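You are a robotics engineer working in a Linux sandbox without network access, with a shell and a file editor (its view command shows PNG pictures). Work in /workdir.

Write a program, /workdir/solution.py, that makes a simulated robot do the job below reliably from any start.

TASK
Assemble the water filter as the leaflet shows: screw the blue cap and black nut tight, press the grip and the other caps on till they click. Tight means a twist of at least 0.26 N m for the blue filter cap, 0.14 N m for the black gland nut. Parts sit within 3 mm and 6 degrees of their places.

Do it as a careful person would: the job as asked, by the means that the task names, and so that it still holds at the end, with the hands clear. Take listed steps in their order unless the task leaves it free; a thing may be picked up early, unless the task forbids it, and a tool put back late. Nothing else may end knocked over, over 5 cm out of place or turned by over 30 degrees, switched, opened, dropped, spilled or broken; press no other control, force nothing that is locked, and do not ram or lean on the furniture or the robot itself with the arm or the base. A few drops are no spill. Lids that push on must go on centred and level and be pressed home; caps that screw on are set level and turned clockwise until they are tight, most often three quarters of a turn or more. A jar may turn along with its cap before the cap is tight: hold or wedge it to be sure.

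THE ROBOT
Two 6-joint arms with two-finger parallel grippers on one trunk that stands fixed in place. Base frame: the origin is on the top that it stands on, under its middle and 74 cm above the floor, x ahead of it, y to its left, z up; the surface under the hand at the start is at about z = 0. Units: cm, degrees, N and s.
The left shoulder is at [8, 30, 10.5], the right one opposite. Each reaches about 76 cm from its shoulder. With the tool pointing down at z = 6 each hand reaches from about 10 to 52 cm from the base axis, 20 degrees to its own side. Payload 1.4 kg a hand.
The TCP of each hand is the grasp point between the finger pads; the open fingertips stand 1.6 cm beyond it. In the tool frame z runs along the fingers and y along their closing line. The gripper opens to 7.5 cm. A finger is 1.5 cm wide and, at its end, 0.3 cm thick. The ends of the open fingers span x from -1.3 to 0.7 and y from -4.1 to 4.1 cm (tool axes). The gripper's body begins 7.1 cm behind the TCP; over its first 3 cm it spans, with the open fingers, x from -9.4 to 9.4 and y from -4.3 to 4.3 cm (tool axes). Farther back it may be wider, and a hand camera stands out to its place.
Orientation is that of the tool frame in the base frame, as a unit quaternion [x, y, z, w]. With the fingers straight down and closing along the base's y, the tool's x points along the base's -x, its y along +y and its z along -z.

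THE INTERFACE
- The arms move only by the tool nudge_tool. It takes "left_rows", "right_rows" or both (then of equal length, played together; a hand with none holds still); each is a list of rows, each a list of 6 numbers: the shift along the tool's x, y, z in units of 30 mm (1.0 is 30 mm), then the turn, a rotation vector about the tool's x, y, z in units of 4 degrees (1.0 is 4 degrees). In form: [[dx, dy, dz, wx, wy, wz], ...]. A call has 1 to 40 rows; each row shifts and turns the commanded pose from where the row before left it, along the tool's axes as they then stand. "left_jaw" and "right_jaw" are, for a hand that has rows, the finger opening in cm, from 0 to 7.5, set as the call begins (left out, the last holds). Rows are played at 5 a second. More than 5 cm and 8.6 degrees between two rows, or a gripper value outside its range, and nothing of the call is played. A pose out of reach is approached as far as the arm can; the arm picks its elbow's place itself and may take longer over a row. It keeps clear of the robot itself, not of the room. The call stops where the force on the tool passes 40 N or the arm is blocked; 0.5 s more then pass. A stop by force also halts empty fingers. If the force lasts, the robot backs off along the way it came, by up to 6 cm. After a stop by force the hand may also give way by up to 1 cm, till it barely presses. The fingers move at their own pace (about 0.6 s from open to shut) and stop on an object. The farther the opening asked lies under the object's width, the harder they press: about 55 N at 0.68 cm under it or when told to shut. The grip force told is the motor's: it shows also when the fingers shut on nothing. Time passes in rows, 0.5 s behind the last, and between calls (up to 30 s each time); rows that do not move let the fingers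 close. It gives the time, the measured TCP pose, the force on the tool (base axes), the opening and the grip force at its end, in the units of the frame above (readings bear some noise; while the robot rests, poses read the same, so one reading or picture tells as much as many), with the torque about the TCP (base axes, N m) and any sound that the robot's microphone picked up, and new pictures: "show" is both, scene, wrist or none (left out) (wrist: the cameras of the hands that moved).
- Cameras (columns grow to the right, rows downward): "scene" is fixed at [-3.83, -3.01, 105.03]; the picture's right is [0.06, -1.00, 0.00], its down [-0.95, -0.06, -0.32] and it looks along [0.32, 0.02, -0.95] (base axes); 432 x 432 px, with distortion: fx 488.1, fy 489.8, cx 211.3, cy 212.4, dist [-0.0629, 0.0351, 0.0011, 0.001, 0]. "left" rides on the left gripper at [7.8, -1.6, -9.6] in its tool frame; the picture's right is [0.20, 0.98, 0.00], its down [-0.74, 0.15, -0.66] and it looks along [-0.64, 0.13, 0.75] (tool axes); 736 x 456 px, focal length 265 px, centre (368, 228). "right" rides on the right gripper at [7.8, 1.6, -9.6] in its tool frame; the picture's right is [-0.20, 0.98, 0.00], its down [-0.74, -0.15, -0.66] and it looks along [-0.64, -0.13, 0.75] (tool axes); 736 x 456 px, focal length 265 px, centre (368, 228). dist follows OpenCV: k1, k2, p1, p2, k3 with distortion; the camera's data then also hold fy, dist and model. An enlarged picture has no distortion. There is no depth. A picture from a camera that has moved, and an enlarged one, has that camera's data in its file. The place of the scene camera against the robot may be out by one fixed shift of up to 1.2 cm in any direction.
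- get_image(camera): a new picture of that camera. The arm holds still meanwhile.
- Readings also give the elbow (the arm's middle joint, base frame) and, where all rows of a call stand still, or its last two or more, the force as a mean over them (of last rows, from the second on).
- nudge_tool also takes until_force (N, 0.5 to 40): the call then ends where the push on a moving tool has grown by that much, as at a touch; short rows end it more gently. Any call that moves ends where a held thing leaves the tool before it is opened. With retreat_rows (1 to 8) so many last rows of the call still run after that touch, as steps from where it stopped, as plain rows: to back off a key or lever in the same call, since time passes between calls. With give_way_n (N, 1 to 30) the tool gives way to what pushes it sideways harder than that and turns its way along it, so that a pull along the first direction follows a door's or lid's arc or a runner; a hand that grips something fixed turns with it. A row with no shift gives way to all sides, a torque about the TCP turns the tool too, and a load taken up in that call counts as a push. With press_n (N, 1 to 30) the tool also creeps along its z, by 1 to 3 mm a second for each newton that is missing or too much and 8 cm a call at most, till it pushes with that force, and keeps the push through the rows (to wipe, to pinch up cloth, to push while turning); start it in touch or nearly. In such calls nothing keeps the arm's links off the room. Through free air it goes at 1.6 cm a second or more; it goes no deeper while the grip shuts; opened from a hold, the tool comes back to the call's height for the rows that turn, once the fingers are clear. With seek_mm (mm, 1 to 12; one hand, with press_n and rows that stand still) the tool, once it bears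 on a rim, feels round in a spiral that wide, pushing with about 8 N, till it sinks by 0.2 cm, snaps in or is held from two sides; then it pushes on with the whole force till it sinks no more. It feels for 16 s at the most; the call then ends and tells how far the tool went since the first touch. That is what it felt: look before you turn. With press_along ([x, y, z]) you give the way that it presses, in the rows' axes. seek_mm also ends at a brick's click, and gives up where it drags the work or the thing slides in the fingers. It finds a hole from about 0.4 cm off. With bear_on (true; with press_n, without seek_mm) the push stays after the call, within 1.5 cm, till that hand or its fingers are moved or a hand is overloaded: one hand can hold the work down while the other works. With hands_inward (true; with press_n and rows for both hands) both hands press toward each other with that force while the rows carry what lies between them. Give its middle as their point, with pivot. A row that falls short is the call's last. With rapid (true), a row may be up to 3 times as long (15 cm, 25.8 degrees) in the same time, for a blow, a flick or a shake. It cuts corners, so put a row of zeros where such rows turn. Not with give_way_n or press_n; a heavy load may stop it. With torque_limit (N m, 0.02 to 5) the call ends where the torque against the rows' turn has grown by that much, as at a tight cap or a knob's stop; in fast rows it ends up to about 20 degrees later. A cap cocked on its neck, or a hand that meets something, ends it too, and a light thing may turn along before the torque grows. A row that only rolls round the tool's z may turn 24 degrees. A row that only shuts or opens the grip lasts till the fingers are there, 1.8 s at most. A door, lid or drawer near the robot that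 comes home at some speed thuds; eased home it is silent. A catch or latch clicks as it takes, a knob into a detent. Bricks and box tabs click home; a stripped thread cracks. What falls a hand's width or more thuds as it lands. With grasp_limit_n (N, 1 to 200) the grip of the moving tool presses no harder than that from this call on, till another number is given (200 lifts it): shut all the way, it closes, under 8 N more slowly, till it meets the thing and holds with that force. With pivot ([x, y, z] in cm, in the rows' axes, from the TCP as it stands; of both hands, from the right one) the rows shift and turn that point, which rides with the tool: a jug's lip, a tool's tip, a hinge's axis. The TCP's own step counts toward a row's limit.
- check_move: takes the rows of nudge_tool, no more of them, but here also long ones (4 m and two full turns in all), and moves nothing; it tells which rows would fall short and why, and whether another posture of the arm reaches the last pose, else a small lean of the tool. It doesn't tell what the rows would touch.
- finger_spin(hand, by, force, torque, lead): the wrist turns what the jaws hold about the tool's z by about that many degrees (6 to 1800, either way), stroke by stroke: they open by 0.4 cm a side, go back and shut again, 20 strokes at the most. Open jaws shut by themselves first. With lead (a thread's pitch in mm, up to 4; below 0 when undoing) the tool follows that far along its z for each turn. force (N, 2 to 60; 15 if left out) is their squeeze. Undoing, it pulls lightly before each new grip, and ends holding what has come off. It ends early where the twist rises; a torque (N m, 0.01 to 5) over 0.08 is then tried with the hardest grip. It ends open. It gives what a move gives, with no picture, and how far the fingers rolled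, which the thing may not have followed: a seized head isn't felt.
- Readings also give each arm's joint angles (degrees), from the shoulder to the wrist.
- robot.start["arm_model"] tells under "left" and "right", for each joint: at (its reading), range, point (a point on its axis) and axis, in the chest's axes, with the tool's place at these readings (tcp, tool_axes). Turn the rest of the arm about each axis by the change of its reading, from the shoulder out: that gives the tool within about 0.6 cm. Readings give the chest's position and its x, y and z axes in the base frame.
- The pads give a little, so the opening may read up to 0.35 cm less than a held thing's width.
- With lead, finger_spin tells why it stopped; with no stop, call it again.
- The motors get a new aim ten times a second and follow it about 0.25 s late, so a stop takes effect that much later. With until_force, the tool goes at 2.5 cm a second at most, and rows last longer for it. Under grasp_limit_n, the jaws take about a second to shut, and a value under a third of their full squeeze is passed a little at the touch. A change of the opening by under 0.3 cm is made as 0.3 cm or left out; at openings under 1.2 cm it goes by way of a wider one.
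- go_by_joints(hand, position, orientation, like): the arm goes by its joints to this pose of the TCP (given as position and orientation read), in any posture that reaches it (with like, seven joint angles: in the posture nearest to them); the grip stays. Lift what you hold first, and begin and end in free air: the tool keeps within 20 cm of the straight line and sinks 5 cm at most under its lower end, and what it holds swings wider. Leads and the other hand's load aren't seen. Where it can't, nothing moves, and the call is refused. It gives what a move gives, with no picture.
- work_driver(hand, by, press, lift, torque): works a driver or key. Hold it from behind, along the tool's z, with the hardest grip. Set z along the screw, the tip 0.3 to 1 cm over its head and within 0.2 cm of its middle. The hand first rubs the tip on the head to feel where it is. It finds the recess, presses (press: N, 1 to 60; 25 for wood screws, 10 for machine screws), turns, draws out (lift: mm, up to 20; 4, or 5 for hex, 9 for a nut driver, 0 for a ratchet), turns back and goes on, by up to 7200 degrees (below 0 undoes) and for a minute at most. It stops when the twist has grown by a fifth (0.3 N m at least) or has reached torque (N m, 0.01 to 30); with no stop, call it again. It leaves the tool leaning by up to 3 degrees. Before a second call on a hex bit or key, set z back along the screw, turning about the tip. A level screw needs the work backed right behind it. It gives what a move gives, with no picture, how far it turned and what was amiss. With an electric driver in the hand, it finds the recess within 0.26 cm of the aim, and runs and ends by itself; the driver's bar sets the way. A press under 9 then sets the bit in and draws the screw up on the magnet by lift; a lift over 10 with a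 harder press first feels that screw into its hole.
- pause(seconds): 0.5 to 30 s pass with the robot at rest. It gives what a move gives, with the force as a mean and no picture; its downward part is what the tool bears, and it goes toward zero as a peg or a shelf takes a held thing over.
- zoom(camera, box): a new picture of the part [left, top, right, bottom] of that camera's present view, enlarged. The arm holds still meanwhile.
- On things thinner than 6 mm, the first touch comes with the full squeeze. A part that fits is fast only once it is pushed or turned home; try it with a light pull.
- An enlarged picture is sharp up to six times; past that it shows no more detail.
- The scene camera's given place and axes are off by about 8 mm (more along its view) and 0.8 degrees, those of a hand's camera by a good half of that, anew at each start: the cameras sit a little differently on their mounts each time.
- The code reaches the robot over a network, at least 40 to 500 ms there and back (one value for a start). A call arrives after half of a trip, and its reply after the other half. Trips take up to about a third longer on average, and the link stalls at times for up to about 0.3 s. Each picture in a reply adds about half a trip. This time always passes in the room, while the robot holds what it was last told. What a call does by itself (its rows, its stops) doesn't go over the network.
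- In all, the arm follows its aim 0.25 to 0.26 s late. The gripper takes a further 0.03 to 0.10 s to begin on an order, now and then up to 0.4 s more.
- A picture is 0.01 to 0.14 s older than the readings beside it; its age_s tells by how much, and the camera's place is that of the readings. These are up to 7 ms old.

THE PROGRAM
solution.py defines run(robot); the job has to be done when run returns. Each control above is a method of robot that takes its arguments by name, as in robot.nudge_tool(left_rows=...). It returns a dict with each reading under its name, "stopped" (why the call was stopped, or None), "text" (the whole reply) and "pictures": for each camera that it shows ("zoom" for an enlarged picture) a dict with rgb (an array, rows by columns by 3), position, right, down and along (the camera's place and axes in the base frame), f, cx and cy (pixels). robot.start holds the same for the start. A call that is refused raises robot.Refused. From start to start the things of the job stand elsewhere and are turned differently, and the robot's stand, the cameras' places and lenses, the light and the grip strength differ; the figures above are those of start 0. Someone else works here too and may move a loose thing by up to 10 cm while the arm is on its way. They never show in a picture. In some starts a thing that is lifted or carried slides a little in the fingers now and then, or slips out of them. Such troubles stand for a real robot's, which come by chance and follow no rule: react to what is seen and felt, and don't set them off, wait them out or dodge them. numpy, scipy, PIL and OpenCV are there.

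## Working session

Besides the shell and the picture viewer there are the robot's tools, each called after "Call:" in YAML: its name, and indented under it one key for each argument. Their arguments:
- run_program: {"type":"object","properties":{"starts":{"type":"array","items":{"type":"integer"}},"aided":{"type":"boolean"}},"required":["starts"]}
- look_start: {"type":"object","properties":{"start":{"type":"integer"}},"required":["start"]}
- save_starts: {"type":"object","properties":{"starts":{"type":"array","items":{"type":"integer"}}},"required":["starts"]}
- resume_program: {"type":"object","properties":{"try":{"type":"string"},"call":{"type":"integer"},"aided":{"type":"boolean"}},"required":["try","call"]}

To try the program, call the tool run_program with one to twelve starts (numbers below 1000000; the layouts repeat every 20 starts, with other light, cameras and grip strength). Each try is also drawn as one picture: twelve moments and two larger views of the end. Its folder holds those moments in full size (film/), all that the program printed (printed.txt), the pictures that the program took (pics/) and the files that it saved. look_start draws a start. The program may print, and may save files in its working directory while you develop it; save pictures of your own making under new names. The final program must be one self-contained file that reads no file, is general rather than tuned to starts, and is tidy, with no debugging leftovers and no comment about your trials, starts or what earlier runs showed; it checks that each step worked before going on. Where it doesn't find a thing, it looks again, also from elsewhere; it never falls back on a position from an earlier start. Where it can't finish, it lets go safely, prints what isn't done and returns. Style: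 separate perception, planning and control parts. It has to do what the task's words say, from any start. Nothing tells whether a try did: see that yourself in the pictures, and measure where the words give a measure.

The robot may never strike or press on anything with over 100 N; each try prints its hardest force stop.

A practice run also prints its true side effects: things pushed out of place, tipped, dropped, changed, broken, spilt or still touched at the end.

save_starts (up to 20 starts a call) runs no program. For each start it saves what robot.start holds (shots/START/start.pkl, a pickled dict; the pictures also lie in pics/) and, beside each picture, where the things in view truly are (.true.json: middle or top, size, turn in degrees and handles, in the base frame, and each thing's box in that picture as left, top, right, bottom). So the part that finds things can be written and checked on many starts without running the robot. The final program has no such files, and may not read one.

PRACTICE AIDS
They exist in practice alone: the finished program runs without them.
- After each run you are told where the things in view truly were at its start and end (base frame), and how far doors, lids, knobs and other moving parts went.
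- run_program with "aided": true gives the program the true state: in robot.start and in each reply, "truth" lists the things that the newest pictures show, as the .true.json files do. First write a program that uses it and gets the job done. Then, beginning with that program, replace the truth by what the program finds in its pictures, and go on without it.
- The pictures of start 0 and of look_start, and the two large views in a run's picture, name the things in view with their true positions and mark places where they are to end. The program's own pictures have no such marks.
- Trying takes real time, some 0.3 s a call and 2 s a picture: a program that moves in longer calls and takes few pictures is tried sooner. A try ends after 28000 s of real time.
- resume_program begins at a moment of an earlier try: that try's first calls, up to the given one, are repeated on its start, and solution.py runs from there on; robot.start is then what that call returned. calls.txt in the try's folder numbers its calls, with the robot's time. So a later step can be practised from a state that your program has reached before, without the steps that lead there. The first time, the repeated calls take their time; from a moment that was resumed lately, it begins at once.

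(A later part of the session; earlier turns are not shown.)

```bash
cd /workdir && cp solution.py bak/final_033.py && sed -n 1900,2428p solution.py
```

```text
        return sum(3 * np.exp(-(np.linalg.norm(eyes - eye, axis=1) / 10) ** 2) for eye in self.stations)

    def overlook(self, place, elevation=(58, 88)):
        """Brings a camera over a place, from where none has looked yet. Returns its arm, or None."""
        for arm in self.arms[::1 if place[1] > 0 else -1]:
            if self.mover.look_at(arm, np.r_[place, 0][None], (28, 40), elevation, [], self.staleness):
                self.stations.append((arm.T @ arm.mount)[:3, 3])
                return arm
        return None

    def look_over(self, part, T):
        """Brings a camera to a fresh, near view of a part at the pose T. Returns a list of the arm that has it."""
        top = apply(T, part.corners)
        top = top[top[:, 2] > top[:, 2].max() - 0.5]
        for arm in self.arms[::1 if len(self.stations) % 2 else -1]:
            if self.mover.look_at(arm, top, (16, 30), (22, 55), self.bench.things(part), self.staleness):
                self.stations.append((arm.T @ arm.mount)[:3, 3])
                self.eyes.locate(arm)
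                return [arm]
        return []

    def look_down(self, point):
        """Brings a camera straight over a point deep in the pump body. Returns a list of the arm that has it."""
        for arm in self.arms:
            if self.mover.look_at(arm, point + 0.6 * SPINS[::9, :3, 0], (19, 36), (86.5, 90), [BODY]):
                self.eyes.locate(arm)
                return [arm]
        return []

    def find_leaflet(self):
        scenes = []
        for place in self.PLACES[:4]:
            arm = self.overlook(place)
            if arm is not None:
                scenes.append((self.eyes.locate(arm), self.eyes.hands() + [BOARD, BODY]))
            if len(scenes) > 1:
                fit = leaflet_fit(scenes)
                self.bench.leaflet = fit.T if fit.support > 0.5 else None
                if fit.support > 0.65:
                    break

    def scan(self, arm, parts):
        """Looks for the parts in what the arm's camera now shows."""
        view, ground = self.eyes.locate(arm), None
        links = self.mover.other_balls(arm)[:12]
        for part in sorted(parts, key=lambda each: -each.radius):
            if ground is None:
                ground = open_ground(view, self.bench.ground, self.bench.landmarks()[1:] + self.bench.loose() + self.eyes.hands())
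            pixels = [pixel for pixel in patches(view, part, ground)
                      if apply(inv(self.bench.base), view.on_level(pixel, 1))[0] > 12
                      and np.all(np.linalg.norm(np.cross(links[:, :3] - view.eye, view.rays(pixel)), axis=1) > links[:, 3])]
            for pixel in pixels[:3]:
                part.T, part.upheld = self.eyes.examine(arm, part, view, pixel, 0.78), False
                if part.T is not None:
                    ground = None
                    break

    def search(self, parts, arms=(), near=None, rounds=3):
        """Looks for parts from where these arms are, then round a point, then all over the table, ever more from the side."""
        def missing():
            return [part for part in parts if part.T is None]

        for arm in arms:
            if missing():
                self.scan(arm, missing())
        places = np.roll(self.PLACES, -2, axis=0)
        if near is not None:
            self.stations = []
            places = np.vstack([near[:2], near[:2], places[np.argsort(np.linalg.norm(places - near[:2], axis=1))]])
        for elevation, place in itertools.product(((58, 88), (42, 70), (35, 88))[:rounds], places):
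            if not missing():
                break
            arm = self.overlook(place, elevation)
            if arm is not None:
                self.scan(arm, missing())

    def survey(self):
        self.wake()
        self.find_board()
        self.find_leaflet()
        self.search(self.bench.parts, self.arms, rounds=2)
        self.bench.unknown_height = 0


# =====================================================================================================================
# CONTROL: taking a part and putting it in its place
# =====================================================================================================================

LEAD = 0.26 / (2 * math.pi)   # of both threads, cm for each radian
TWIST_NOISE = 0.2             # N m that the joints' friction may add to the reading


class Fitter:
    def __init__(self, rig, bench, eyes, mover):
        self.rig, self.bench, self.eyes, self.mover = rig, bench, eyes, mover
        self.arms = list(rig.arms.values())

    def aim_at(self, part, plan):
        """Stands off from the part and measures it with the hand's own camera. Returns the hand's pose for the grasp."""
        arm, hand = plan.arm, plan.hand
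        self.mover.go(arm, backed_off(hand, STANDOFF), part.width + JAW_ROOM)
        view = self.eyes.locate(arm)
        if part.mirror and part.upheld:
            return hand
        for attempt in range(1 if part.mirror else 3):
            part.last_seen = part.middle()
            if not (self.eyes.refit(arm, part) if part.upheld or attempt else self.eyes.recognise(arm, part, view)):
                raise Trouble(f"the {part.name} isn't seen where it was")
            flip = part.reversible and part.T[:3, 2] @ (hand @ plan.in_hand)[:3, 2] < 0
            part.T = part.flipped(part.T) if flip else part.T
            T = aligned(hand @ plan.in_hand, part.T[:3, 3], part.T[:3, 2])
            change, hand = twist_between(hand, T @ inv(plan.in_hand)), T @ inv(plan.in_hand)
            if (norm(change[:3]) > 2.5 or norm(change[3:]) > 15 * DEG
                    or handling_scores(arm, part, T[None], plan.in_hand, self.bench.obstacles(part))[0] == -np.inf):
                return None
            if norm(backed_off(hand, STANDOFF)[:3, 3] - arm.T[:3, 3]) < 0.6:
                break
            self.rig.straight(arm, backed_off(hand, STANDOFF))
        return hand

    def take(self, part, plan):
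        """Takes the part up, unless it turns out to lie so that the plan won't do."""
        arm = plan.arm
        part.misses.append(plan.hand)
        hand = self.aim_at(part, plan)
        if hand is None:
            part.misses.pop()
            return
        if self.rig.straight(arm, hand, 1.0, 3.0, until_force=18):
            self.rig.straight(arm, backed_off(hand, STANDOFF))
            raise Trouble(f"the fingers were stopped on their way to the {part.name}")
        self.mover.settle(arm, hand, PAD, 0.12)
        self.rig.play(arm, [STILL] * 6, 0, grasp_limit_n=part.squeeze)
        if not arm.holds(part):
            self.rig.jaw(arm, part.width + JAW_ROOM)
            self.rig.straight(arm, backed_off(arm.T, STANDOFF))
            part.T = None if part.mirror else part.T
            raise Trouble(f"the fingers missed the {part.name}")
        part.in_hand = between_pads(part, inv(arm.T) @ part.T, plan.in_hand)
        lift = max(3.0, part.over + HOVER - part.T[2, 3]) if self.bench.at_site(part) else 3.0
        arm.held, part.T, part.placed = part, None, False
        self.rig.straight(arm, raised(arm.T, lift), 0.8)
        self.check_hold(arm)
        part.misses = []
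        if not part.mirror:
            self.eyes.in_hand(arm, 1.0)

    def check_hold(self, arm):
        if not arm.holds(arm.held):
            raise Trouble(f"the {arm.held.name} has slipped out")

    def let_go(self, arm):
        part = arm.held
        part.T = arm.carried()
        self.rig.jaw(arm, part.width + (0.6 if part.wall else RELEASE_ROOM))
        arm.held = None
        self.rig.straight(arm, raised(arm.T, 2.5) if part.wall else backed_off(arm.T, 3.0))

    def set_down(self, arm):
        """Puts the held part on a free spot, from where it can be taken in a better way."""
        part, things = arm.held, self.bench.obstacles()
        _, T, settled = setting_plan(self.arms, arm, part, part.in_hand, things)
        if T is None:
            T = settled = any_setting(arm, part, part.in_hand, things)
        if T is None:
            raise Trouble(f"there is nowhere to put the {part.name} down")
        hand = T @ inv(part.in_hand)
        self.mover.go(arm, raised(hand, 2.5))
        self.check_hold(arm)
        self.eyes.locate(arm)
        if not part.mirror:
            self.eyes.in_hand(arm, 1.5)
        sunk = apply(T, part.corners)[:, 2].min() - apply(hand @ part.in_hand, part.corners)[:, 2].min()
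        self.mover.settle(arm, raised(hand, sunk + 0.6), PAD, 0.12, 2)
        self.lower(arm, arm.carried()[2, 3] - 0.65)
        self.let_go(arm)
        part.T, part.upheld = settled, False

    def bring(self, arm):
        """Carries the part over its place, and has the other hand watch from the side. Returns the watchers."""
        part = arm.held
        scores = fitting_scores(arm, part, part.in_hand, self.bench.obstacles())
        if scores.max() == -np.inf:
            raise Trouble(f"the {part.name} can't be put in as it is held")
        mouth = self.bench.mouth(part)
        over = pose((*mouth[:2], part.over + HOVER)) @ SPINS[scores.argmax()] @ inv(part.in_hand)
        self.mover.go(arm, raised(over, 0.8))
        self.check_hold(arm)
        self.eyes.locate(arm)
        return [] if part.mirror else self.watch(arm, mouth, raised(over, part.entry + 0.4 - part.over - HOVER))

    def watch(self, arm, mouth, hand):
        part, watcher = arm.held, arm.other
        own = unit(((hand @ arm.mount)[:3, 3] - mouth)[:2])
        low = raised(hand, release_height(part, part.in_hand) - part.entry - 0.4)
        sweep = arm.balls(arm.postures(np.array([arm.T, hand, low, backed_off(hand, 3)]))[0]).reshape(-1, 4)
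        ring = apply(hand @ part.in_hand, [(part.radius * math.cos(a), part.radius * math.sin(a), z)
                                           for a in np.arange(12) * 30 * DEG for z in (0, min(part.height, 2))])
        screens = [BODY, arm.hand().at(hand)] + self.bench.loose() + [
            p.thing() for p in self.bench.parts if p.placed and p.site != part.site]

        def cost(eyes):
            sight = unit(eyes - mouth)
            return 3 * (unit(sight[:, :2]) @ own) ** 2 + 2 * sight[:, 2] ** 2 + 0.04 * np.linalg.norm(eyes - mouth, axis=1)

        if not self.mover.look_at(watcher, ring, (17, 48), (8, 65), screens, cost, sweep):
            return []
        self.eyes.locate(watcher)
        return [watcher]

    def upright_at(self, arm, foot):
        """The hand's pose that holds its part upright with the foot there."""
        return aligned(arm.carried(), foot) @ inv(arm.held.in_hand)

    def line_up(self, arm, watchers, z, slack=1.5, over=None):
        """Corrects the held part's pose till the cameras show it upright and in line with what takes it."""
        part = arm.held
        for attempt in range(6):
            aim = self.bench.mouth(part)[:2] if over is None else over
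            self.mover.settle(arm, self.upright_at(arm, np.r_[aim, z]), part.in_hand[:3, 3], 0.08, 2)
            self.check_hold(arm)
            T = self.eyes.compare(arm, watchers, slack if attempt == 0 else 0.7)
            if T is None:
                raise Trouble(f"the {part.name} can't be seen in the hand")
            aim = self.bench.mouth(part)[:2] if over is None else over
            if norm(T[:2, 3] - aim) < 0.09 + 0.02 * attempt and tilt(T) < (1.2 + 0.3 * attempt) * DEG and abs(T[2, 3] - z) < 0.25:
                return
        raise Trouble(f"the {part.name} won't line up")

    def lower(self, arm, z):
        """Lowers the held part straight down, softly. Returns whether its foot got to that height."""
        goal = raised(arm.T, z - arm.carried()[2, 3])
        stopped = self.rig.straight(arm, goal, 0.5, until_force=18)
        short = arm.T[2, 3] - goal[2, 3]
        if stopped or short > 0.3:
            self.rig.through(arm, [raised(arm.T, 0.1)], bearing=True)
            return False
        return True

    def enter(self, arm, watchers):
        """Gets the foot of the part into, or over, what takes it."""
        part = arm.held
        low = part.rest or release_height(part, part.in_hand)
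        for _ in range(4):
            self.line_up(arm, watchers, part.entry + 0.4)
            z = max(low, part.entry - 0.7)
            if self.lower(arm, z):
                T = self.eyes.compare(arm, watchers)
                aim = self.bench.mouth(part)[:2]
                if T is not None and T[2, 3] < z + 0.35 and norm(T[:2, 3] - aim) < 0.3 and tilt(T) < 5 * DEG:
                    return
            self.rig.straight(arm, raised(arm.T, part.entry + 0.8 - min(z, arm.carried()[2, 3])))
        raise Trouble(f"the {part.name} won't go in")

    def put_in(self, arm):
        """Puts the held part in its place. A part that clicks is pressed home; a screw cap is left on its thread."""
        part, watchers = arm.held, self.bring(arm)
        low = part.rest or release_height(part, part.in_hand)
        if part.mirror:
            self.mover.settle(arm, self.upright_at(arm, np.r_[part.site, low]), PAD, 0.1)
            self.check_hold(arm)
        elif part.wall:
            self.line_up(arm, watchers, part.entry + 0.4)
            self.line_up(arm, watchers, low - 0.1, 0.7)
        else:
            self.enter(arm, watchers)
            if part.onto is not None and part.onto.wobbles and part.finish == "screw":
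                part.onto.T = pose((*part.site, part.onto.T[2, 3]))
                self.line_up(arm, watchers, RIM + 0.4, 1.0, np.array(part.site))
            if arm.carried()[2, 3] > low + 0.5:
                self.rig.straight(arm, self.upright_at(arm, np.r_[self.bench.mouth(part)[:2], low + 0.3]), 0.8, until_force=18)
            self.lower(arm, low)
        if part.finish == "click":
            part.fast = self.press(arm, 24)
        self.let_go(arm)
        part.upheld = True
        return watchers

    def press(self, arm, force, travel=1.2):
        """Presses down, a little more each time, up to that force and while the wrist holds. Returns whether it clicked."""
        hand = arm.T
        for depth in np.arange(0.3, 4.3, 0.3):
            if self.rig.clicked or norm(twist_between(hand, arm.T)[3:]) > 3.5 * DEG:
                break
            stopped = self.rig.through(arm, [raised(hand, -depth)], bearing=True)
            if stopped or arm.force[2] > force or hand[2, 3] - arm.T[2, 3] > travel + 0.04 * max(arm.force[2], 0):
                break
        self.rig.through(arm, [raised(arm.T, 0.1)], bearing=True)
        return self.rig.clicked

    def push(self, part):
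        """Presses on top of a part that is in its place but not home, with the fingertips. Returns the arm."""
        plan = pushing_plan(self.arms, part, self.bench.obstacles(part))
        if not plan:
            raise Trouble(f"no hand can press on the {part.name}")
        arm = plan.arm
        part.misses.append(plan.hand)
        self.mover.go(arm, raised(plan.hand, 3), part.straddle)
        self.eyes.locate(arm)
        self.mover.settle(arm, raised(plan.hand, 0.3), TIP, 0.1)
        self.rig.straight(arm, plan.hand, 0.5)
        travel = max((plan.hand @ plan.in_hand)[2, 3] - part.seat + 0.9, 1.2)
        part.fast = self.press(arm, 32 if part.finish == "click" else 11, travel)
        self.rig.straight(arm, raised(plan.hand, 3))
        return arm

    def screw(self, part):
        """Turns a cap that lies on its thread clockwise, stroke by stroke, till it is tight."""
        plan, reach = stroke_plan(self.arms, part, self.bench.obstacles(part))
        if not plan:
            raise Trouble(f"no hand can turn the {part.name}")
        arm, centre = plan.arm, np.r_[part.site, part.rest]
        self.mover.park(arm.other)
        self.mover.go(arm, backed_off(plan.hand, 2.5), part.width + RELEASE_ROOM + 0.4)
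        self.eyes.locate(arm)
        stalls = 0
        for count in range(math.ceil(4.5 * 2 * math.pi / reach)):
            sunk = min(max(part.turned - math.pi, 0) * LEAD, part.rest - part.seat)
            start = raised(plan.hand, -sunk)
            self.mover.settle(arm, start, PAD, 0.12, 2)
            self.rig.play(arm, [STILL] * 3, 0, grasp_limit_n=200)
            held = arm.holds(part)
            done, twist = self.stroke(arm, part, raised(start, -0.15), centre, reach) if held else (0.0, 0.0)
            part.turned, stalls = part.turned + done, stalls + (done < reach / 2)
            self.rig.jaw(arm, part.width + RELEASE_ROOM + 0.4)
            part.fast = twist > part.twist + TWIST_NOISE
            if part.fast or stalls > 2 or not held:
                break
            if count == 0:
                self.eyes.locate(arm)
            self.rig.through(arm, arc(arc(start, centre, -done)[-1], centre, done), 4.0, 7.6)
        self.rig.straight(arm, backed_off(arm.T, 2.5))
        return arm

    def stroke(self, arm, part, start, centre, reach):
        """One clockwise stroke. Returns how far the hand turned, and the twist that the cap then bore at rest."""
        def progress():
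            return (twist_between(arm.T, start)[5] + 20 * DEG) % (2 * math.pi) - 20 * DEG

        def way(begin, end):
            return arc(arc(start, centre, -begin, -begin * LEAD)[-1], centre, begin - end, (begin - end) * LEAD)

        stopped = self.rig.through(arm, way(0, reach), 2.0, 6.0, bearing=True, torque_limit=0.2)
        begun, aim, twist = progress(), progress(), 0.0
        for _ in range(16 if stopped else 0):
            if twist > part.twist + 1.6 * TWIST_NOISE or aim > reach + 6 * DEG or (twist < 0.12 and aim > begun + 9 * DEG):
                break
            step = (2.5 if twist < part.twist + 0.08 else 1.6) * DEG
            stopped = self.rig.through(arm, way(aim, aim + step), bearing=True)
            aim, twist = aim + step, max(twist, arm.twist_on(centre))
            if stopped:
                break
        self.rig.through(arm, [arm.T], bearing=True)
        return progress(), twist


# =====================================================================================================================
# THE JOB: what to do next, and checking that it worked
# =====================================================================================================================

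STEPS_PER_PART = 18
SETBACKS = (Trouble, ArithmeticError, ValueError)   # a step that failed, or a fit that broke down


class Job:
    def __init__(self, robot):
        self.rig, self.bench = Rig(robot), Bench()
        self.eyes = Eyes(self.rig, self.bench)
        self.mover = Mover(self.rig, self.bench, self.eyes)
        self.finder = Finder(self.rig, self.bench, self.eyes, self.mover)
        self.fitter = Fitter(self.rig, self.bench, self.eyes, self.mover)
        self.arms = list(self.rig.arms.values())
        self.last_arm = self.arms[0]
        self.tries = collections.Counter()

    def count(self, part, step):
        """Counts a try at a step. Returns how many came before it."""
        self.tries[part, step] += 1
        return self.tries[part, step] - 1

    def fit(self, part):
        """Works on a part till it is home. Returns whether it is."""
        self.rig.clicked = False
        for _ in range(STEPS_PER_PART):
            if part.done or self.tries[part, "search"] > 4 or self.tries[part, "fasten"] > 3:
                break
            try:
                self.advance(part)
            except SETBACKS as trouble:
                print(f"{part.name}: {trouble}")
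                self.recover()
        return part.done

    def advance(self, part):
        holder = next((arm for arm in self.arms if arm.held is part), None)
        if holder is not None:
            self.place(holder, part)
        elif part.T is None:
            self.find(part)
        elif part.placed:
            self.fasten(part)
        elif self.bench.at_site(part):
            self.mend(part)
        else:
            self.pick(part)

    def find(self, part):
        if self.count(part, "search") == 0 and part.stand is not None and part.in_hand is None:
            self.suppose_at_rest(part)
            return
        self.finder.search([part], [self.last_arm], part.last_seen)
        if part.T is None:
            self.tries[part, "search"] += 2
            self.suppose_at_rest(part)
            raise Trouble(f"the {part.name} isn't seen anywhere on the table")

    def suppose_at_rest(self, part):
        """A part that isn't on the table may be in its stand or in its place: that is where to look next."""
        in_stand = part.stand is not None and part.in_hand is None
        part.T, part.upheld = pose(part.stand if in_stand else (*part.site, part.seat)), True

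    def pick(self, part):
        things = self.bench.obstacles(part)
        plan = direct_plan(self.arms, part, part.T, things)
        if not plan or len(part.misses) > 3:
            plan = max(plan, turning_plan(self.arms, part, things))
        if not plan:
            part.last_seen, self.tries[part, "mend"] = part.middle(), 0
            part.T = part.T if self.bench.at_site(part) else None
            raise Trouble(f"no hand can take the {part.name} as it seems to lie")
        self.last_arm, self.tries[part, "put in"] = plan.arm, 0
        self.fitter.take(part, plan)

    def place(self, arm, part):
        fits = fitting_scores(arm, part, part.in_hand, self.bench.obstacles()).max() > -np.inf
        if fits and -20 < lean_of(part.in_hand) < 72 and self.count(part, "put in") < 2:
            self.check(part, [arm] + self.fitter.put_in(arm))
        else:
            self.fitter.set_down(arm)

    def fasten(self, part):
        self.count(part, "fasten")
        self.last_arm = self.fitter.screw(part) if part.finish == "screw" else self.fitter.push(part)
        self.check(part, [self.last_arm])
        if not part.fast:
            raise Trouble(f"the {part.name} isn't tight yet" if part.finish == "screw" else f"the {part.name} didn't click")

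    def mend(self, part):
        """Deals with a part that is at its place but doesn't sit right: it is pushed down if it can be, else taken off.

        A ring that still hangs a little high round its neck after that is left for its cap to press down."""
        lean, proud = tilt(part.T) / DEG, part.T[2, 3] - part.seat
        hangs = part.wall and lean < 22 and proud < 1.3 and norm(part.T[:2, 3] - part.site) < 0.6
        if self.count(part, "mend") == 0 or part.mirror or part.fast or part.turned:
            self.check(part, [])
        elif (hangs or lean < 9 and proud > 0 and part.finish != "screw") and self.count(part, "push") < 2:
            self.check(part, [self.fitter.push(part)])
        elif hangs:
            part.T, part.placed = pose((*part.site, part.seat)), True
        else:
            self.pick(part)

    def check(self, part, arms):
        """Looks whether the part sits in its place: with these arms as they stand, and else from elsewhere."""
        if part.mirror:
            self.check_ball(part)
            return
        highest = part.rest if part.finish == "screw" else part.seat
        meant, seen = pose((*part.site, part.seat if part.fast else highest)), None
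        part.last_seen = meant[:3, 3]
        for attempt in range(3):
            if attempt or not arms:
                arms = self.finder.look_over(part, meant)
            T = self.eyes.inspect(arms, part, meant) if arms else None
            if T is None:
                continue
            seen, off = T, norm(T[:2, 3] - part.site)
            if off < 0.6 and part.seat - 0.3 < T[2, 3] < highest + 0.3 and tilt(T) < (8 if part.wobbles else 5.5) * DEG:
                part.fast = part.fast and T[2, 3] < part.seat + 0.3
                part.T, part.placed = meant if part.fast or off > 0.15 else T, True
                return
        part.T, part.placed = meant if part.fast or part.turned else seen, False
        raise Trouble(f"the {part.name} doesn't sit in its place")

    def check_ball(self, part):
        """Looks down the barrel for the ball. If no camera gets there, the height at which the piston rests will tell."""
        meant = pose((*part.site, part.seat))
        centre = part.last_seen = part.middle(meant)
        part.T, part.placed = meant, False
        part.placed = all(self.eyes.shows_ball(arm, centre) for arm in self.finder.look_down(centre))
        if not part.placed:
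            part.T = None
            raise Trouble(f"the {part.name} isn't seen in its seat")

    def recover(self):
        """Takes note of what has left the fingers, and gets both hands into free air."""
        for arm in self.arms:
            part = arm.held
            if part is not None and not arm.holds(part):
                part.last_seen, arm.held, self.last_arm = part.middle(arm.carried()), None, arm
                if norm(part.last_seen[:2] - part.site) < 1.5:
                    self.suppose_at_rest(part)
            with contextlib.suppress(Trouble):
                self.mover.get_clear(arm)

    def leave(self):
        """Puts down whatever is still held, and takes both hands away."""
        for arm in self.arms * 2:
            try:
                if arm.held is not None:
                    self.fitter.set_down(arm)
                self.mover.get_clear(arm)
                self.mover.park(arm)
            except SETBACKS:
                self.recover()


def run(robot):
    job = Job(robot)
    try:
        job.finder.survey()
        for part in job.bench.parts:
            if not job.fit(part):
                break
    except SETBACKS as trouble:
        print(trouble)
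    job.leave()
    undone = [part.name for part in job.bench.parts if not part.done]
    print("Not done: " + ", ".join(undone) if undone else "The water filter is assembled.")
```

Call:
run_program:
  starts: [802,803,804,806,808,809,811,812,813,814,815,818]

```text
start 802: the program ran to its end; ended at 915 s after 510 calls; force stops 0; side effects: none; picture: runs/033_start802/film.png
truly, at the start (base frame, cm): cream ceramic cartridge middle [50.5, -14.2, 4.6], turned -153.0 degrees; black carbon core middle [42.8, -37.0, 6.4], turned -90.0 degrees; red gasket middle [30.8, -28.0, 2.6], turned -90.0 degrees; mesh strainer middle [45.0, 21.2, 3.4], turned -116.0 degrees; pump piston middle [42.8, 6.0, 7.1], turned -90.0 degrees; blue filter cap middle [29.5, -40.8, 4.6], turned 5.0 degrees; orange dust cap middle [23.5, -43.7, 1.0], turned -153.0 degrees; yellow inlet cap middle [37.0, 28.8, 3.6], turned 96.0 degrees; black gland nut middle [21.7, 1.5, 0.9], turned 70.0 degrees; red palm grip middle [24.6, 23.1, 1.9], turned 33.0 degrees; green hiking shorts middle [22.9, -79.3, 3.3], its own corners (two of the hem, then the upper outer ends) [[18.1, -78.3, 0.1], [18.7, -90.0, 0.1], [29.6, -91.4, 0.5], [32.2, -76.5, 0.3]], the middle of its top edge [25.0, -86.9, 0.1], 19% lying open; filter pump body middle [33.8, -11.0, 6.3], turned -90.0 degrees; water filter board middle [36.8, -11.0, 1.8], turned -90.0 degrees; gold wind petal middle [37.3, 15.7, -27.6], turned 0.0 degrees; steel pot arm middle [23.9, 24.1, -27.1], turned 0.0 degrees; black slotted dish middle [31.3, -45.5, -29.7], turned -90.0 degrees
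truly, at the end (base frame, cm): pump piston middle [33.8, -9.1, 10.4], turned 157.0 degrees; blue filter cap middle [33.8, -16.5, 13.1], turned 8.0 degrees; orange dust cap middle [33.8, -16.5, 15.7], turned 177.0 degrees; yellow inlet cap middle [33.8, -3.9, 7.4], turned 95.0 degrees; black gland nut middle [33.8, -9.1, 10.9], turned 0.0 degrees; red palm grip middle [33.8, -9.1, 16.0], turned -109.0 degrees; filter pump body middle [33.8, -10.9, 6.3], turned -90.0 degrees; water filter board middle [36.8, -11.0, 1.8], turned -90.0 degrees; water filter leaflet middle [64.3, -11.0, 13.3], turned -90.0 degrees
The water filter is assembled.

start 803: the program ran to its end; ended at 1081 s after 571 calls; force stops 0; side effects: none; picture: runs/033_start803/film.png
truly, at the start (base frame, cm): cream ceramic cartridge middle [51.4, -12.5, 4.3], turned 97.0 degrees; black carbon core middle [42.8, -27.0, 6.4], turned -90.0 degrees; mesh strainer middle [35.4, 32.7, 3.4], turned 48.0 degrees; steel valve ball middle [29.8, 15.0, 3.1], turned -90.0 degrees; pump piston middle [42.8, 16.0, 7.1], turned -90.0 degrees; blue filter cap middle [24.0, -29.9, 3.9], turned -35.0 degrees; orange dust cap middle [42.8, -39.8, 2.5], turned -22.0 degrees; yellow inlet cap middle [49.4, 32.8, 2.7], turned 64.0 degrees; black gland nut middle [23.4, 17.6, 0.9], turned 84.0 degrees; red palm grip middle [24.2, 29.7, 1.2], turned 88.0 degrees; filter pump body middle [33.8, -1.0, 6.3], turned -90.0 degrees; water filter board middle [36.8, -1.0, 1.8], turned -90.0 degrees; water filter leaflet middle [63.5, 0.3, 13.3], turned -93.0 degrees; green hiking shorts middle [22.9, -69.3, 3.3], its own corners (two of the hem, then the upper outer ends) [[18.1, -68.3,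 0.1], [18.7, -80.0, 0.1], [29.6, -81.4, 0.5], [32.2, -66.5, 0.3]], the middle of its top edge [25.0, -76.9, 0.1], 19% lying open
truly, at the end (base frame, cm): pump piston middle [33.9, 0.7, 10.4], turned 174.0 degrees; blue filter cap middle [33.8, -6.6, 13.1], turned -94.0 degrees; orange dust cap middle [33.8, -6.6, 15.7], turned 57.0 degrees; yellow inlet cap middle [33.9, 6.0, 7.4], turned 21.0 degrees; black gland nut middle [33.8, 0.8, 10.9], turned 13.0 degrees; red palm grip middle [33.8, 0.7, 16.0], turned 154.0 degrees; filter pump body middle [33.8, -1.0, 6.3], turned -90.0 degrees; water filter board middle [36.8, -1.0, 1.8], turned -90.0 degrees; water filter leaflet middle [63.6, 0.3, 13.3], turned -93.0 degrees
cartridge: no hand can take the cartridge as it seems to lie
The water filter is assembled.

start 804: the program ran to its end; ended at 1116 s after 606 calls; force stops 0; side effects: none; picture: runs/033_start804/film.png
truly, at the start (base frame, cm): cream ceramic cartridge middle [44.9, -17.0, 6.1], turned -171.0 degrees; black carbon core middle [42.8, -37.0, 6.4], turned -90.0 degrees; red gasket middle [30.8, -28.0, 2.6], turned -90.0 degrees; mesh strainer middle [44.0, 19.4, 3.4], turned -132.0 degrees; pump piston middle [42.8, 6.0, 7.1], turned -90.0 degrees; blue filter cap middle [22.3, -40.8, 3.1], turned -31.0 degrees; orange dust cap middle [51.1, -36.8, 1.0], turned -16.0 degrees; yellow inlet cap middle [34.8, 28.1, 3.6], turned 122.0 degrees; black gland nut middle [25.3, -4.5, 1.9], turned 82.0 degrees; red palm grip middle [45.5, 32.3, 2.7], turned 96.0 degrees; filter pump body middle [33.8, -11.0, 6.3], turned -90.0 degrees; water filter board middle [36.8, -11.0, 1.8], turned -90.0 degrees; water filter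 leaflet middle [61.2, -5.9, 13.3], turned -89.0 degrees
truly, at the end (base frame, cm): pump piston middle [33.8, -9.3, 10.4], turned 126.0 degrees; blue filter cap middle [33.8, -16.6, 13.1], turned 60.0 degrees; orange dust cap middle [33.8, -16.6, 15.7], turned 23.0 degrees; yellow inlet cap middle [33.9, -4.0, 7.4], turned 92.0 degrees; black gland nut middle [33.8, -9.2, 10.9], turned -32.0 degrees; red palm grip middle [33.8, -9.3, 16.0], turned -44.0 degrees; filter pump body middle [33.8, -11.0, 6.3], turned -90.0 degrees; water filter board middle [36.8, -11.0, 1.8], turned -90.0 degrees; water filter leaflet middle [61.2, -5.9, 13.3], turned -89.0 degrees
gasket: the gasket doesn't sit in its place
gasket: the gasket doesn't sit in its place
blue cap: the blue cap isn't seen where it was
The water filter is assembled.

start 806: the program ran to its end; ended at 1034 s after 534 calls; force stops 0; side effects: none; picture: runs/033_start806/film.png
truly, at the start (base frame, cm): cream ceramic cartridge middle [50.2, -6.5, 4.6], turned 47.0 degrees; black carbon core middle [42.8, -37.0, 6.4], turned -90.0 degrees; red gasket middle [30.8, -28.0, 2.6], turned -90.0 degrees; mesh strainer middle [30.5, 30.4, 3.4], turned -125.0 degrees; pump piston middle [42.8, 6.0, 7.1], turned -90.0 degrees; blue filter cap middle [21.2, -22.2, 3.1], turned 114.0 degrees; orange dust cap middle [48.4, -44.6, 1.0], turned 77.0 degrees; yellow inlet cap middle [51.8, 17.7, 2.1], turned 53.0 degrees; black gland nut middle [24.9, 2.4, 1.7], turned -170.0 degrees; red palm grip middle [41.5, 28.9, 2.7], turned 138.0 degrees; filter pump body middle [33.8, -11.0, 6.3], turned -90.0 degrees; water filter board middle [36.8, -11.0, 1.8], turned -90.0 degrees; water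 filter leaflet middle [64.3, -11.0, 13.3], turned -90.0 degrees
truly, at the end (base frame, cm): pump piston middle [33.8, -9.2, 10.4], turned 139.0 degrees; blue filter cap middle [33.8, -16.6, 13.1], turned 34.0 degrees; orange dust cap middle [33.8, -16.6, 15.7], turned -179.0 degrees; yellow inlet cap middle [33.9, -4.0, 7.4], turned -46.0 degrees; black gland nut middle [33.8, -9.2, 10.9], turned 85.0 degrees; red palm grip middle [33.8, -9.1, 16.0], turned 18.0 degrees; filter pump body middle [33.8, -11.0, 6.3], turned -90.0 degrees; water filter board middle [36.8, -11.0, 1.8], turned -90.0 degrees; water filter leaflet middle [64.3, -11.0, 13.3], turned -90.0 degrees
The water filter is assembled.

start 808: the program ran to its end; ended at 1085 s after 538 calls; force stops 0; side effects: none; picture: runs/033_start808/film.png
truly, at the start (base frame, cm): cream ceramic cartridge middle [38.7, -25.0, 6.1], turned 57.0 degrees; black carbon core middle [37.8, -42.0, 6.4], turned -90.0 degrees; red gasket middle [25.8, -33.0, 2.6], turned -90.0 degrees; mesh strainer middle [23.8, 26.5, 3.4], turned -110.0 degrees; steel valve ball middle [24.8, 0.0, 3.1], turned -90.0 degrees; pump piston middle [37.8, 1.0, 7.1], turned -90.0 degrees; blue filter cap middle [16.1, -21.1, 3.1], turned 172.0 degrees; orange dust cap middle [26.6, -58.4, 2.5], turned 77.0 degrees; yellow inlet cap middle [41.9, 11.0, 3.6], turned 102.0 degrees; black gland nut middle [19.0, 21.2, 0.9], turned -99.0 degrees; red palm grip middle [16.6, -5.7, 1.2], turned -165.0 degrees; water filter leaflet middle [55.6, -19.6, 13.3], turned -89.0 degrees; filter pump body middle [28.8, -16.0, 6.3], turned -90.0 degrees; water filter board middle [31.8, -16.0, 1.8], turned -90.0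 degrees
truly, at the end (base frame, cm): pump piston middle [28.8, -14.1, 10.4], turned -170.0 degrees; blue filter cap middle [28.8, -21.6, 13.1], turned 172.0 degrees; orange dust cap middle [28.8, -21.6, 15.7], turned -173.0 degrees; yellow inlet cap middle [28.8, -9.0, 7.4], turned 2.0 degrees; black gland nut middle [28.8, -14.2, 10.9], turned 171.0 degrees; red palm grip middle [28.8, -14.1, 16.0], turned 95.0 degrees; filter pump body middle [28.8, -16.0, 6.3], turned -90.0 degrees; water filter board middle [31.8, -16.0, 1.8], turned -90.0 degrees; water filter leaflet middle [55.6, -19.6, 13.3], turned -89.0 degrees
gasket: the gasket doesn't sit in its place
gasket: the gasket doesn't sit in its place
The water filter is assembled.

start 809: the program ran to its end; ended at 972 s after 522 calls; force stops 0; side effects: none; picture: runs/033_start809/film.png
truly, at the start (base frame, cm): cream ceramic cartridge middle [49.6, -15.8, 4.6], turned -136.0 degrees; black carbon core middle [42.8, -27.0, 6.4], turned -90.0 degrees; red gasket middle [30.8, -18.0, 2.6], turned -90.0 degrees; mesh strainer middle [36.5, 36.2, 3.4], turned -143.0 degrees; pump piston middle [42.8, 16.0, 7.1], turned -90.0 degrees; blue filter cap middle [20.6, -22.1, 3.1], turned 49.0 degrees; orange dust cap middle [36.2, -39.6, 2.5], turned 14.0 degrees; yellow inlet cap middle [49.7, 28.4, 2.1], turned 65.0 degrees; black gland nut middle [21.4, 22.4, 0.9], turned 23.0 degrees; red palm grip middle [27.3, 7.9, 2.7], turned -85.0 degrees; filter pump body middle [33.8, -1.0, 6.3], turned -90.0 degrees; water filter board middle [36.8, -1.0, 1.8], turned -90.0 degrees; water filter leaflet middle [64.2, -1.7, 13.3], turned -91.0 degrees; green hiking shorts middle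 [22.9, -69.3, 3.3], its own corners (two of the hem, then the upper outer ends) [[18.1, -68.3, 0.1], [18.7, -80.0, 0.1], [29.6, -81.4, 0.5], [32.2, -66.5, 0.3]], the middle of its top edge [25.0, -76.9, 0.1], 19% lying open
truly, at the end (base frame, cm): pump piston middle [33.8, 0.7, 10.4], turned 139.0 degrees; blue filter cap middle [33.8, -6.6, 13.1], turned -39.0 degrees; orange dust cap middle [33.8, -6.6, 15.7], turned 83.0 degrees; yellow inlet cap middle [33.8, 6.0, 7.4], turned -46.0 degrees; black gland nut middle [33.8, 0.8, 10.9], turned -87.0 degrees; red palm grip middle [33.8, 0.7, 16.0], turned -100.0 degrees; filter pump body middle [33.8, -1.0, 6.3], turned -90.0 degrees; water filter board middle [36.8, -1.0, 1.8], turned -90.0 degrees; water filter leaflet middle [64.2, -1.7, 13.3], turned -91.0 degrees
The water filter is assembled.

start 811: the program ran to its end; ended at 832 s after 510 calls; force stops 0; side effects: none; picture: runs/033_start811/film.png
truly, at the start (base frame, cm): cream ceramic cartridge middle [43.7, 1.7, 6.1], turned -20.0 degrees; black carbon core middle [42.8, -32.0, 6.4], turned -90.0 degrees; red gasket middle [30.8, -23.0, 2.6], turned -90.0 degrees; mesh strainer middle [22.0, 2.6, 1.9], turned 49.0 degrees; steel valve ball middle [29.8, 10.0, 3.1], turned -90.0 degrees; pump piston middle [42.8, 11.0, 7.1], turned -90.0 degrees; blue filter cap middle [24.2, -10.9, 4.0], turned -63.0 degrees; orange dust cap middle [48.5, -29.5, 1.0], turned -105.0 degrees; yellow inlet cap middle [31.7, 44.4, 1.6], turned -138.0 degrees; black gland nut middle [45.2, 32.0, 2.4], turned 136.0 degrees; red palm grip middle [45.7, 17.5, 2.7], turned -152.0 degrees; filter pump body middle [33.8, -6.0, 6.3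], turned -90.0 degrees; water filter board middle [36.8, -6.0, 1.8], turned -90.0 degrees; water filter leaflet middle [62.8, 1.7, 13.3], turned -96.0 degrees
truly, at the end (base frame, cm): pump piston middle [33.9, -4.2, 10.4], turned 136.0 degrees; blue filter cap middle [33.8, -11.6, 13.1], turned 175.0 degrees; orange dust cap middle [33.8, -11.6, 15.7], turned -66.0 degrees; yellow inlet cap middle [33.9, 1.0, 7.4], turned -49.0 degrees; black gland nut middle [33.8, -4.2, 10.9], turned 46.0 degrees; red palm grip middle [33.9, -4.2, 16.0], turned -149.0 degrees; filter pump body middle [33.8, -6.0, 6.3], turned -90.0 degrees; water filter board middle [36.8, -6.0, 1.8], turned -90.0 degrees; water filter leaflet middle [62.8, 1.7, 13.3], turned -96.0 degrees
The water filter is assembled.

start 812: the program ran to its end; ended at 868 s after 550 calls; force stops 0; side effects: none; picture: runs/033_start812/film.png
truly, at the start (base frame, cm): cream ceramic cartridge middle [43.2, 10.4, 6.1], turned 179.0 degrees; black carbon core middle [42.8, -27.0, 6.4], turned -90.0 degrees; mesh strainer middle [52.4, 30.4, 1.9], turned 1.0 degrees; steel valve ball middle [29.8, 15.0, 3.1], turned -90.0 degrees; pump piston middle [42.8, 16.0, 7.1], turned -90.0 degrees; blue filter cap middle [20.0, -12.3, 3.1], turned -19.0 degrees; orange dust cap middle [31.1, -38.4, 2.5], turned 99.0 degrees; yellow inlet cap middle [46.1, 27.7, 3.6], turned -115.0 degrees; black gland nut middle [21.5, 14.8, 0.9], turned 23.0 degrees; red palm grip middle [47.1, 37.3, 2.7], turned -26.0 degrees; filter pump body middle [33.8, -1.0, 6.3], turned -90.0 degrees; water filter board middle [36.8, -1.0, 1.8], turned -90.0 degrees; water filter leaflet middle [61.0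, -3.6, 13.3], turned -93.0 degrees
truly, at the end (base frame, cm): pump piston middle [33.8, 0.8, 10.4], turned 121.0 degrees; blue filter cap middle [33.8, -6.6, 13.1], turned -129.0 degrees; orange dust cap middle [33.8, -6.6, 15.7], turned -121.0 degrees; yellow inlet cap middle [33.9, 6.0, 7.4], turned 124.0 degrees; black gland nut middle [33.8, 0.8, 10.9], turned 112.0 degrees; red palm grip middle [33.7, 0.9, 16.0], turned -116.0 degrees; filter pump body middle [33.8, -1.0, 6.3], turned -90.0 degrees; water filter board middle [36.8, -1.0, 1.8], turned -90.0 degrees; water filter leaflet middle [61.0, -3.6, 13.3], turned -93.0 degrees
gasket: the gasket doesn't sit in its place
gasket: the gasket doesn't sit in its place
The water filter is assembled.

start 813: the program ran to its end; ended at 890 s after 571 calls; force stops 0; side effects: none; picture: runs/033_start813/film.png
truly, at the start (base frame, cm): cream ceramic cartridge middle [38.4, -19.1, 6.1], turned -17.0 degrees; black carbon core middle [42.8, -27.0, 6.4], turned -90.0 degrees; red gasket middle [30.7, -18.0, 2.6], turned -90.0 degrees; mesh strainer middle [22.4, 36.3, 1.9], turned -23.0 degrees; pump piston middle [42.8, 16.0, 7.1], turned -90.0 degrees; blue filter cap middle [20.2, -8.7, 3.1], turned -140.0 degrees; orange dust cap middle [40.8, -32.7, 2.5], turned 16.0 degrees; yellow inlet cap middle [39.3, 40.2, 3.6], turned 161.0 degrees; black gland nut middle [33.1, 26.9, 2.4], turned 78.0 degrees; red palm grip middle [52.4, 31.4, 1.2], turned -77.0 degrees; filter pump body middle [33.8, -1.0, 6.3], turned -90.0 degrees; water filter board middle [36.8, -1.0, 1.8], turned -90.0 degrees; water filter leaflet middle [62.2, -3.4, 13.3], turned -90.0 degrees; green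 hiking shorts middle [22.9, -69.3, 3.3], its own corners (two of the hem, then the upper outer ends) [[18.1, -68.3, 0.1], [18.7, -80.0, 0.1], [29.6, -81.4, 0.5], [32.2, -66.5, 0.3]], the middle of its top edge [25.0, -76.9, 0.1], 19% lying open
truly, at the end (base frame, cm): pump piston middle [33.8, 0.8, 10.4], turned 107.0 degrees; blue filter cap middle [33.8, -6.6, 13.1], turned 119.0 degrees; orange dust cap middle [33.8, -6.6, 15.7], turned 96.0 degrees; yellow inlet cap middle [33.9, 6.0, 7.4], turned 31.0 degrees; black gland nut middle [33.8, 0.8, 10.9], turned -3.0 degrees; red palm grip middle [33.8, 0.8, 16.0], turned 171.0 degrees; filter pump body middle [33.8, -1.0, 6.3], turned -90.0 degrees; water filter board middle [36.8, -1.0, 1.8], turned -90.0 degrees; water filter leaflet middle [62.2, -3.4, 13.3], turned -90.0 degrees
gasket: the gasket doesn't sit in its place
gasket: the gasket doesn't sit in its place
red grip: the red grip isn't seen where it was
The water filter is assembled.

start 814: the program ran to its end; ended at 921 s after 503 calls; force stops 0; side effects: none; picture: runs/033_start814/film.png
truly, at the start (base frame, cm): cream ceramic cartridge middle [36.1, -4.6, 6.1], turned -52.0 degrees; black carbon core middle [37.8, -32.0, 6.4], turned -90.0 degrees; red gasket middle [25.8, -23.0, 2.6], turned -90.0 degrees; mesh strainer middle [17.1, 18.4, 1.9], turned -4.0 degrees; steel valve ball middle [24.8, 10.0, 3.1], turned -90.0 degrees; pump piston middle [37.8, 11.0, 7.1], turned -90.0 degrees; blue filter cap middle [24.5, -34.0, 4.6], turned -34.0 degrees; orange dust cap middle [41.9, -36.3, 2.5], turned 123.0 degrees; yellow inlet cap middle [38.0, 26.1, 3.6], turned -110.0 degrees; black gland nut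 middle [26.6, 15.2, 2.4], turned -134.0 degrees; red palm grip middle [33.9, 35.5, 2.7], turned -3.0 degrees; filter pump body middle [28.8, -6.0, 6.3], turned -90.0 degrees; water filter board middle [31.8, -6.0, 1.8], turned -90.0 degrees; water filter leaflet middle [57.4, -1.6, 13.3], turned -82.0 degrees
truly, at the end (base frame, cm): pump piston middle [28.7, -4.2, 10.4], turned 83.0 degrees; blue filter cap middle [28.8, -11.6, 13.1], turned -73.0 degrees; orange dust cap middle [28.8, -11.6, 15.7], turned -157.0 degrees; yellow inlet cap middle [28.8, 1.0, 7.4], turned 100.0 degrees; black gland nut middle [28.8, -4.2, 10.9], turned -135.0 degrees; red palm grip middle [28.7, -4.2, 16.0], turned -93.0 degrees; filter pump body middle [28.8, -6.0, 6.3], turned -90.0 degrees; water filter board middle [31.8, -6.0, 1.8], turned -90.0 degrees; water filter leaflet middle [57.4, -1.6, 13.3], turned -82.0 degrees
The water filter is assembled.

start 815: the program ran to its end; ended at 1024 s after 611 calls; force stops 0; side effects: none; picture: runs/033_start815/film.png
truly, at the start (base frame, cm): cream ceramic cartridge middle [40.3, -24.3, 6.1], turned -73.0 degrees; black carbon core middle [42.8, -37.0, 6.4], turned -90.0 degrees; red gasket middle [30.8, -28.0, 2.6], turned -90.0 degrees; mesh strainer middle [28.7, 31.3, 3.4], turned -120.0 degrees; pump piston middle [42.8, 6.0, 7.1], turned -90.0 degrees; blue filter cap middle [16.5, -41.9, 2.7], turned 48.0 degrees; orange dust cap middle [34.6, -35.1, 2.5], turned -101.0 degrees; yellow inlet cap middle [34.1, 27.2, 3.6], turned -26.0 degrees; black gland nut middle [52.3, 13.9, 0.9], turned -23.0 degrees; red palm grip middle [44.2, 31.3, 2.7], turned -148.0 degrees; filter pump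 body middle [33.8, -11.0, 6.3], turned -90.0 degrees; water filter board middle [36.8, -11.0, 1.8], turned -90.0 degrees; water filter leaflet middle [62.7, -12.6, 13.3], turned -85.0 degrees
truly, at the end (base frame, cm): pump piston middle [33.8, -9.2, 10.4], turned 130.0 degrees; blue filter cap middle [33.8, -16.7, 13.1], turned -177.0 degrees; orange dust cap middle [33.8, -16.7, 15.7], turned -161.0 degrees; black gland nut middle [33.8, -9.3, 10.9], turned -24.0 degrees; red palm grip middle [33.8, -9.2, 16.0], turned -138.0 degrees; filter pump body middle [33.8, -11.1, 6.3], turned -90.0 degrees; water filter board middle [36.8, -11.0, 1.8], turned -90.0 degrees; water filter leaflet middle [62.7, -12.6, 13.3], turned -85.0 degrees
truly, parts that move: door lever turns from 0 (shut) to 40 (open) degrees: -0 at the start, -0 to -0 on the way, -0 at the end
The water filter is assembled.

start 818: the program ran to its end; ended at 1198 s after 570 calls; force stops 0; side effects: none; picture: runs/033_start818/film.png
truly, at the start (base frame, cm): cream ceramic cartridge middle [42.7, -14.4, 6.1], turned -8.0 degrees; black carbon core middle [42.8, -37.0, 6.4], turned -90.0 degrees; red gasket middle [30.8, -28.0, 2.6], turned -90.0 degrees; mesh strainer middle [30.6, 8.7, 3.4], turned 97.0 degrees; pump piston middle [42.8, 6.0, 7.1], turned -90.0 degrees; blue filter cap middle [24.3, -12.7, 4.0], turned 33.0 degrees; orange dust cap middle [41.8, -40.1, 2.5], turned 92.0 degrees; yellow inlet cap middle [34.5, 31.6, 3.6], turned -29.0 degrees; black gland nut middle [48.5, 14.4, 1.8], turned -50.0 degrees; red palm grip middle [31.8, 24.0, 2.7], turned -17.0 degrees; filter pump body middle [33.8, -11.0, 6.3], turned -90.0 degrees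; water filter board middle [36.8, -11.0, 1.8], turned -90.0 degrees; water filter leaflet middle [61.3, -16.6, 13.3], turned -87.0 degrees
truly, at the end (base frame, cm): pump piston middle [33.8, -9.2, 10.4], turned 125.0 degrees; blue filter cap middle [33.9, -16.7, 13.1], turned -132.0 degrees; orange dust cap middle [33.9, -16.7, 15.7], turned 23.0 degrees; yellow inlet cap middle [33.9, -4.1, 7.4], turned -149.0 degrees; black gland nut middle [33.9, -9.3, 10.9], turned -106.0 degrees; red palm grip middle [33.8, -9.2, 16.0], turned -139.0 degrees; filter pump body middle [33.9, -11.1, 6.3], turned -90.0 degrees; water filter board middle [36.8, -11.0, 1.8], turned -90.0 degrees; water filter leaflet middle [61.3, -16.6, 13.3], turned -87.0 degrees
gasket: the gasket doesn't sit in its place
gasket: the left arm was held up on its way: None
The water filter is assembled.
```

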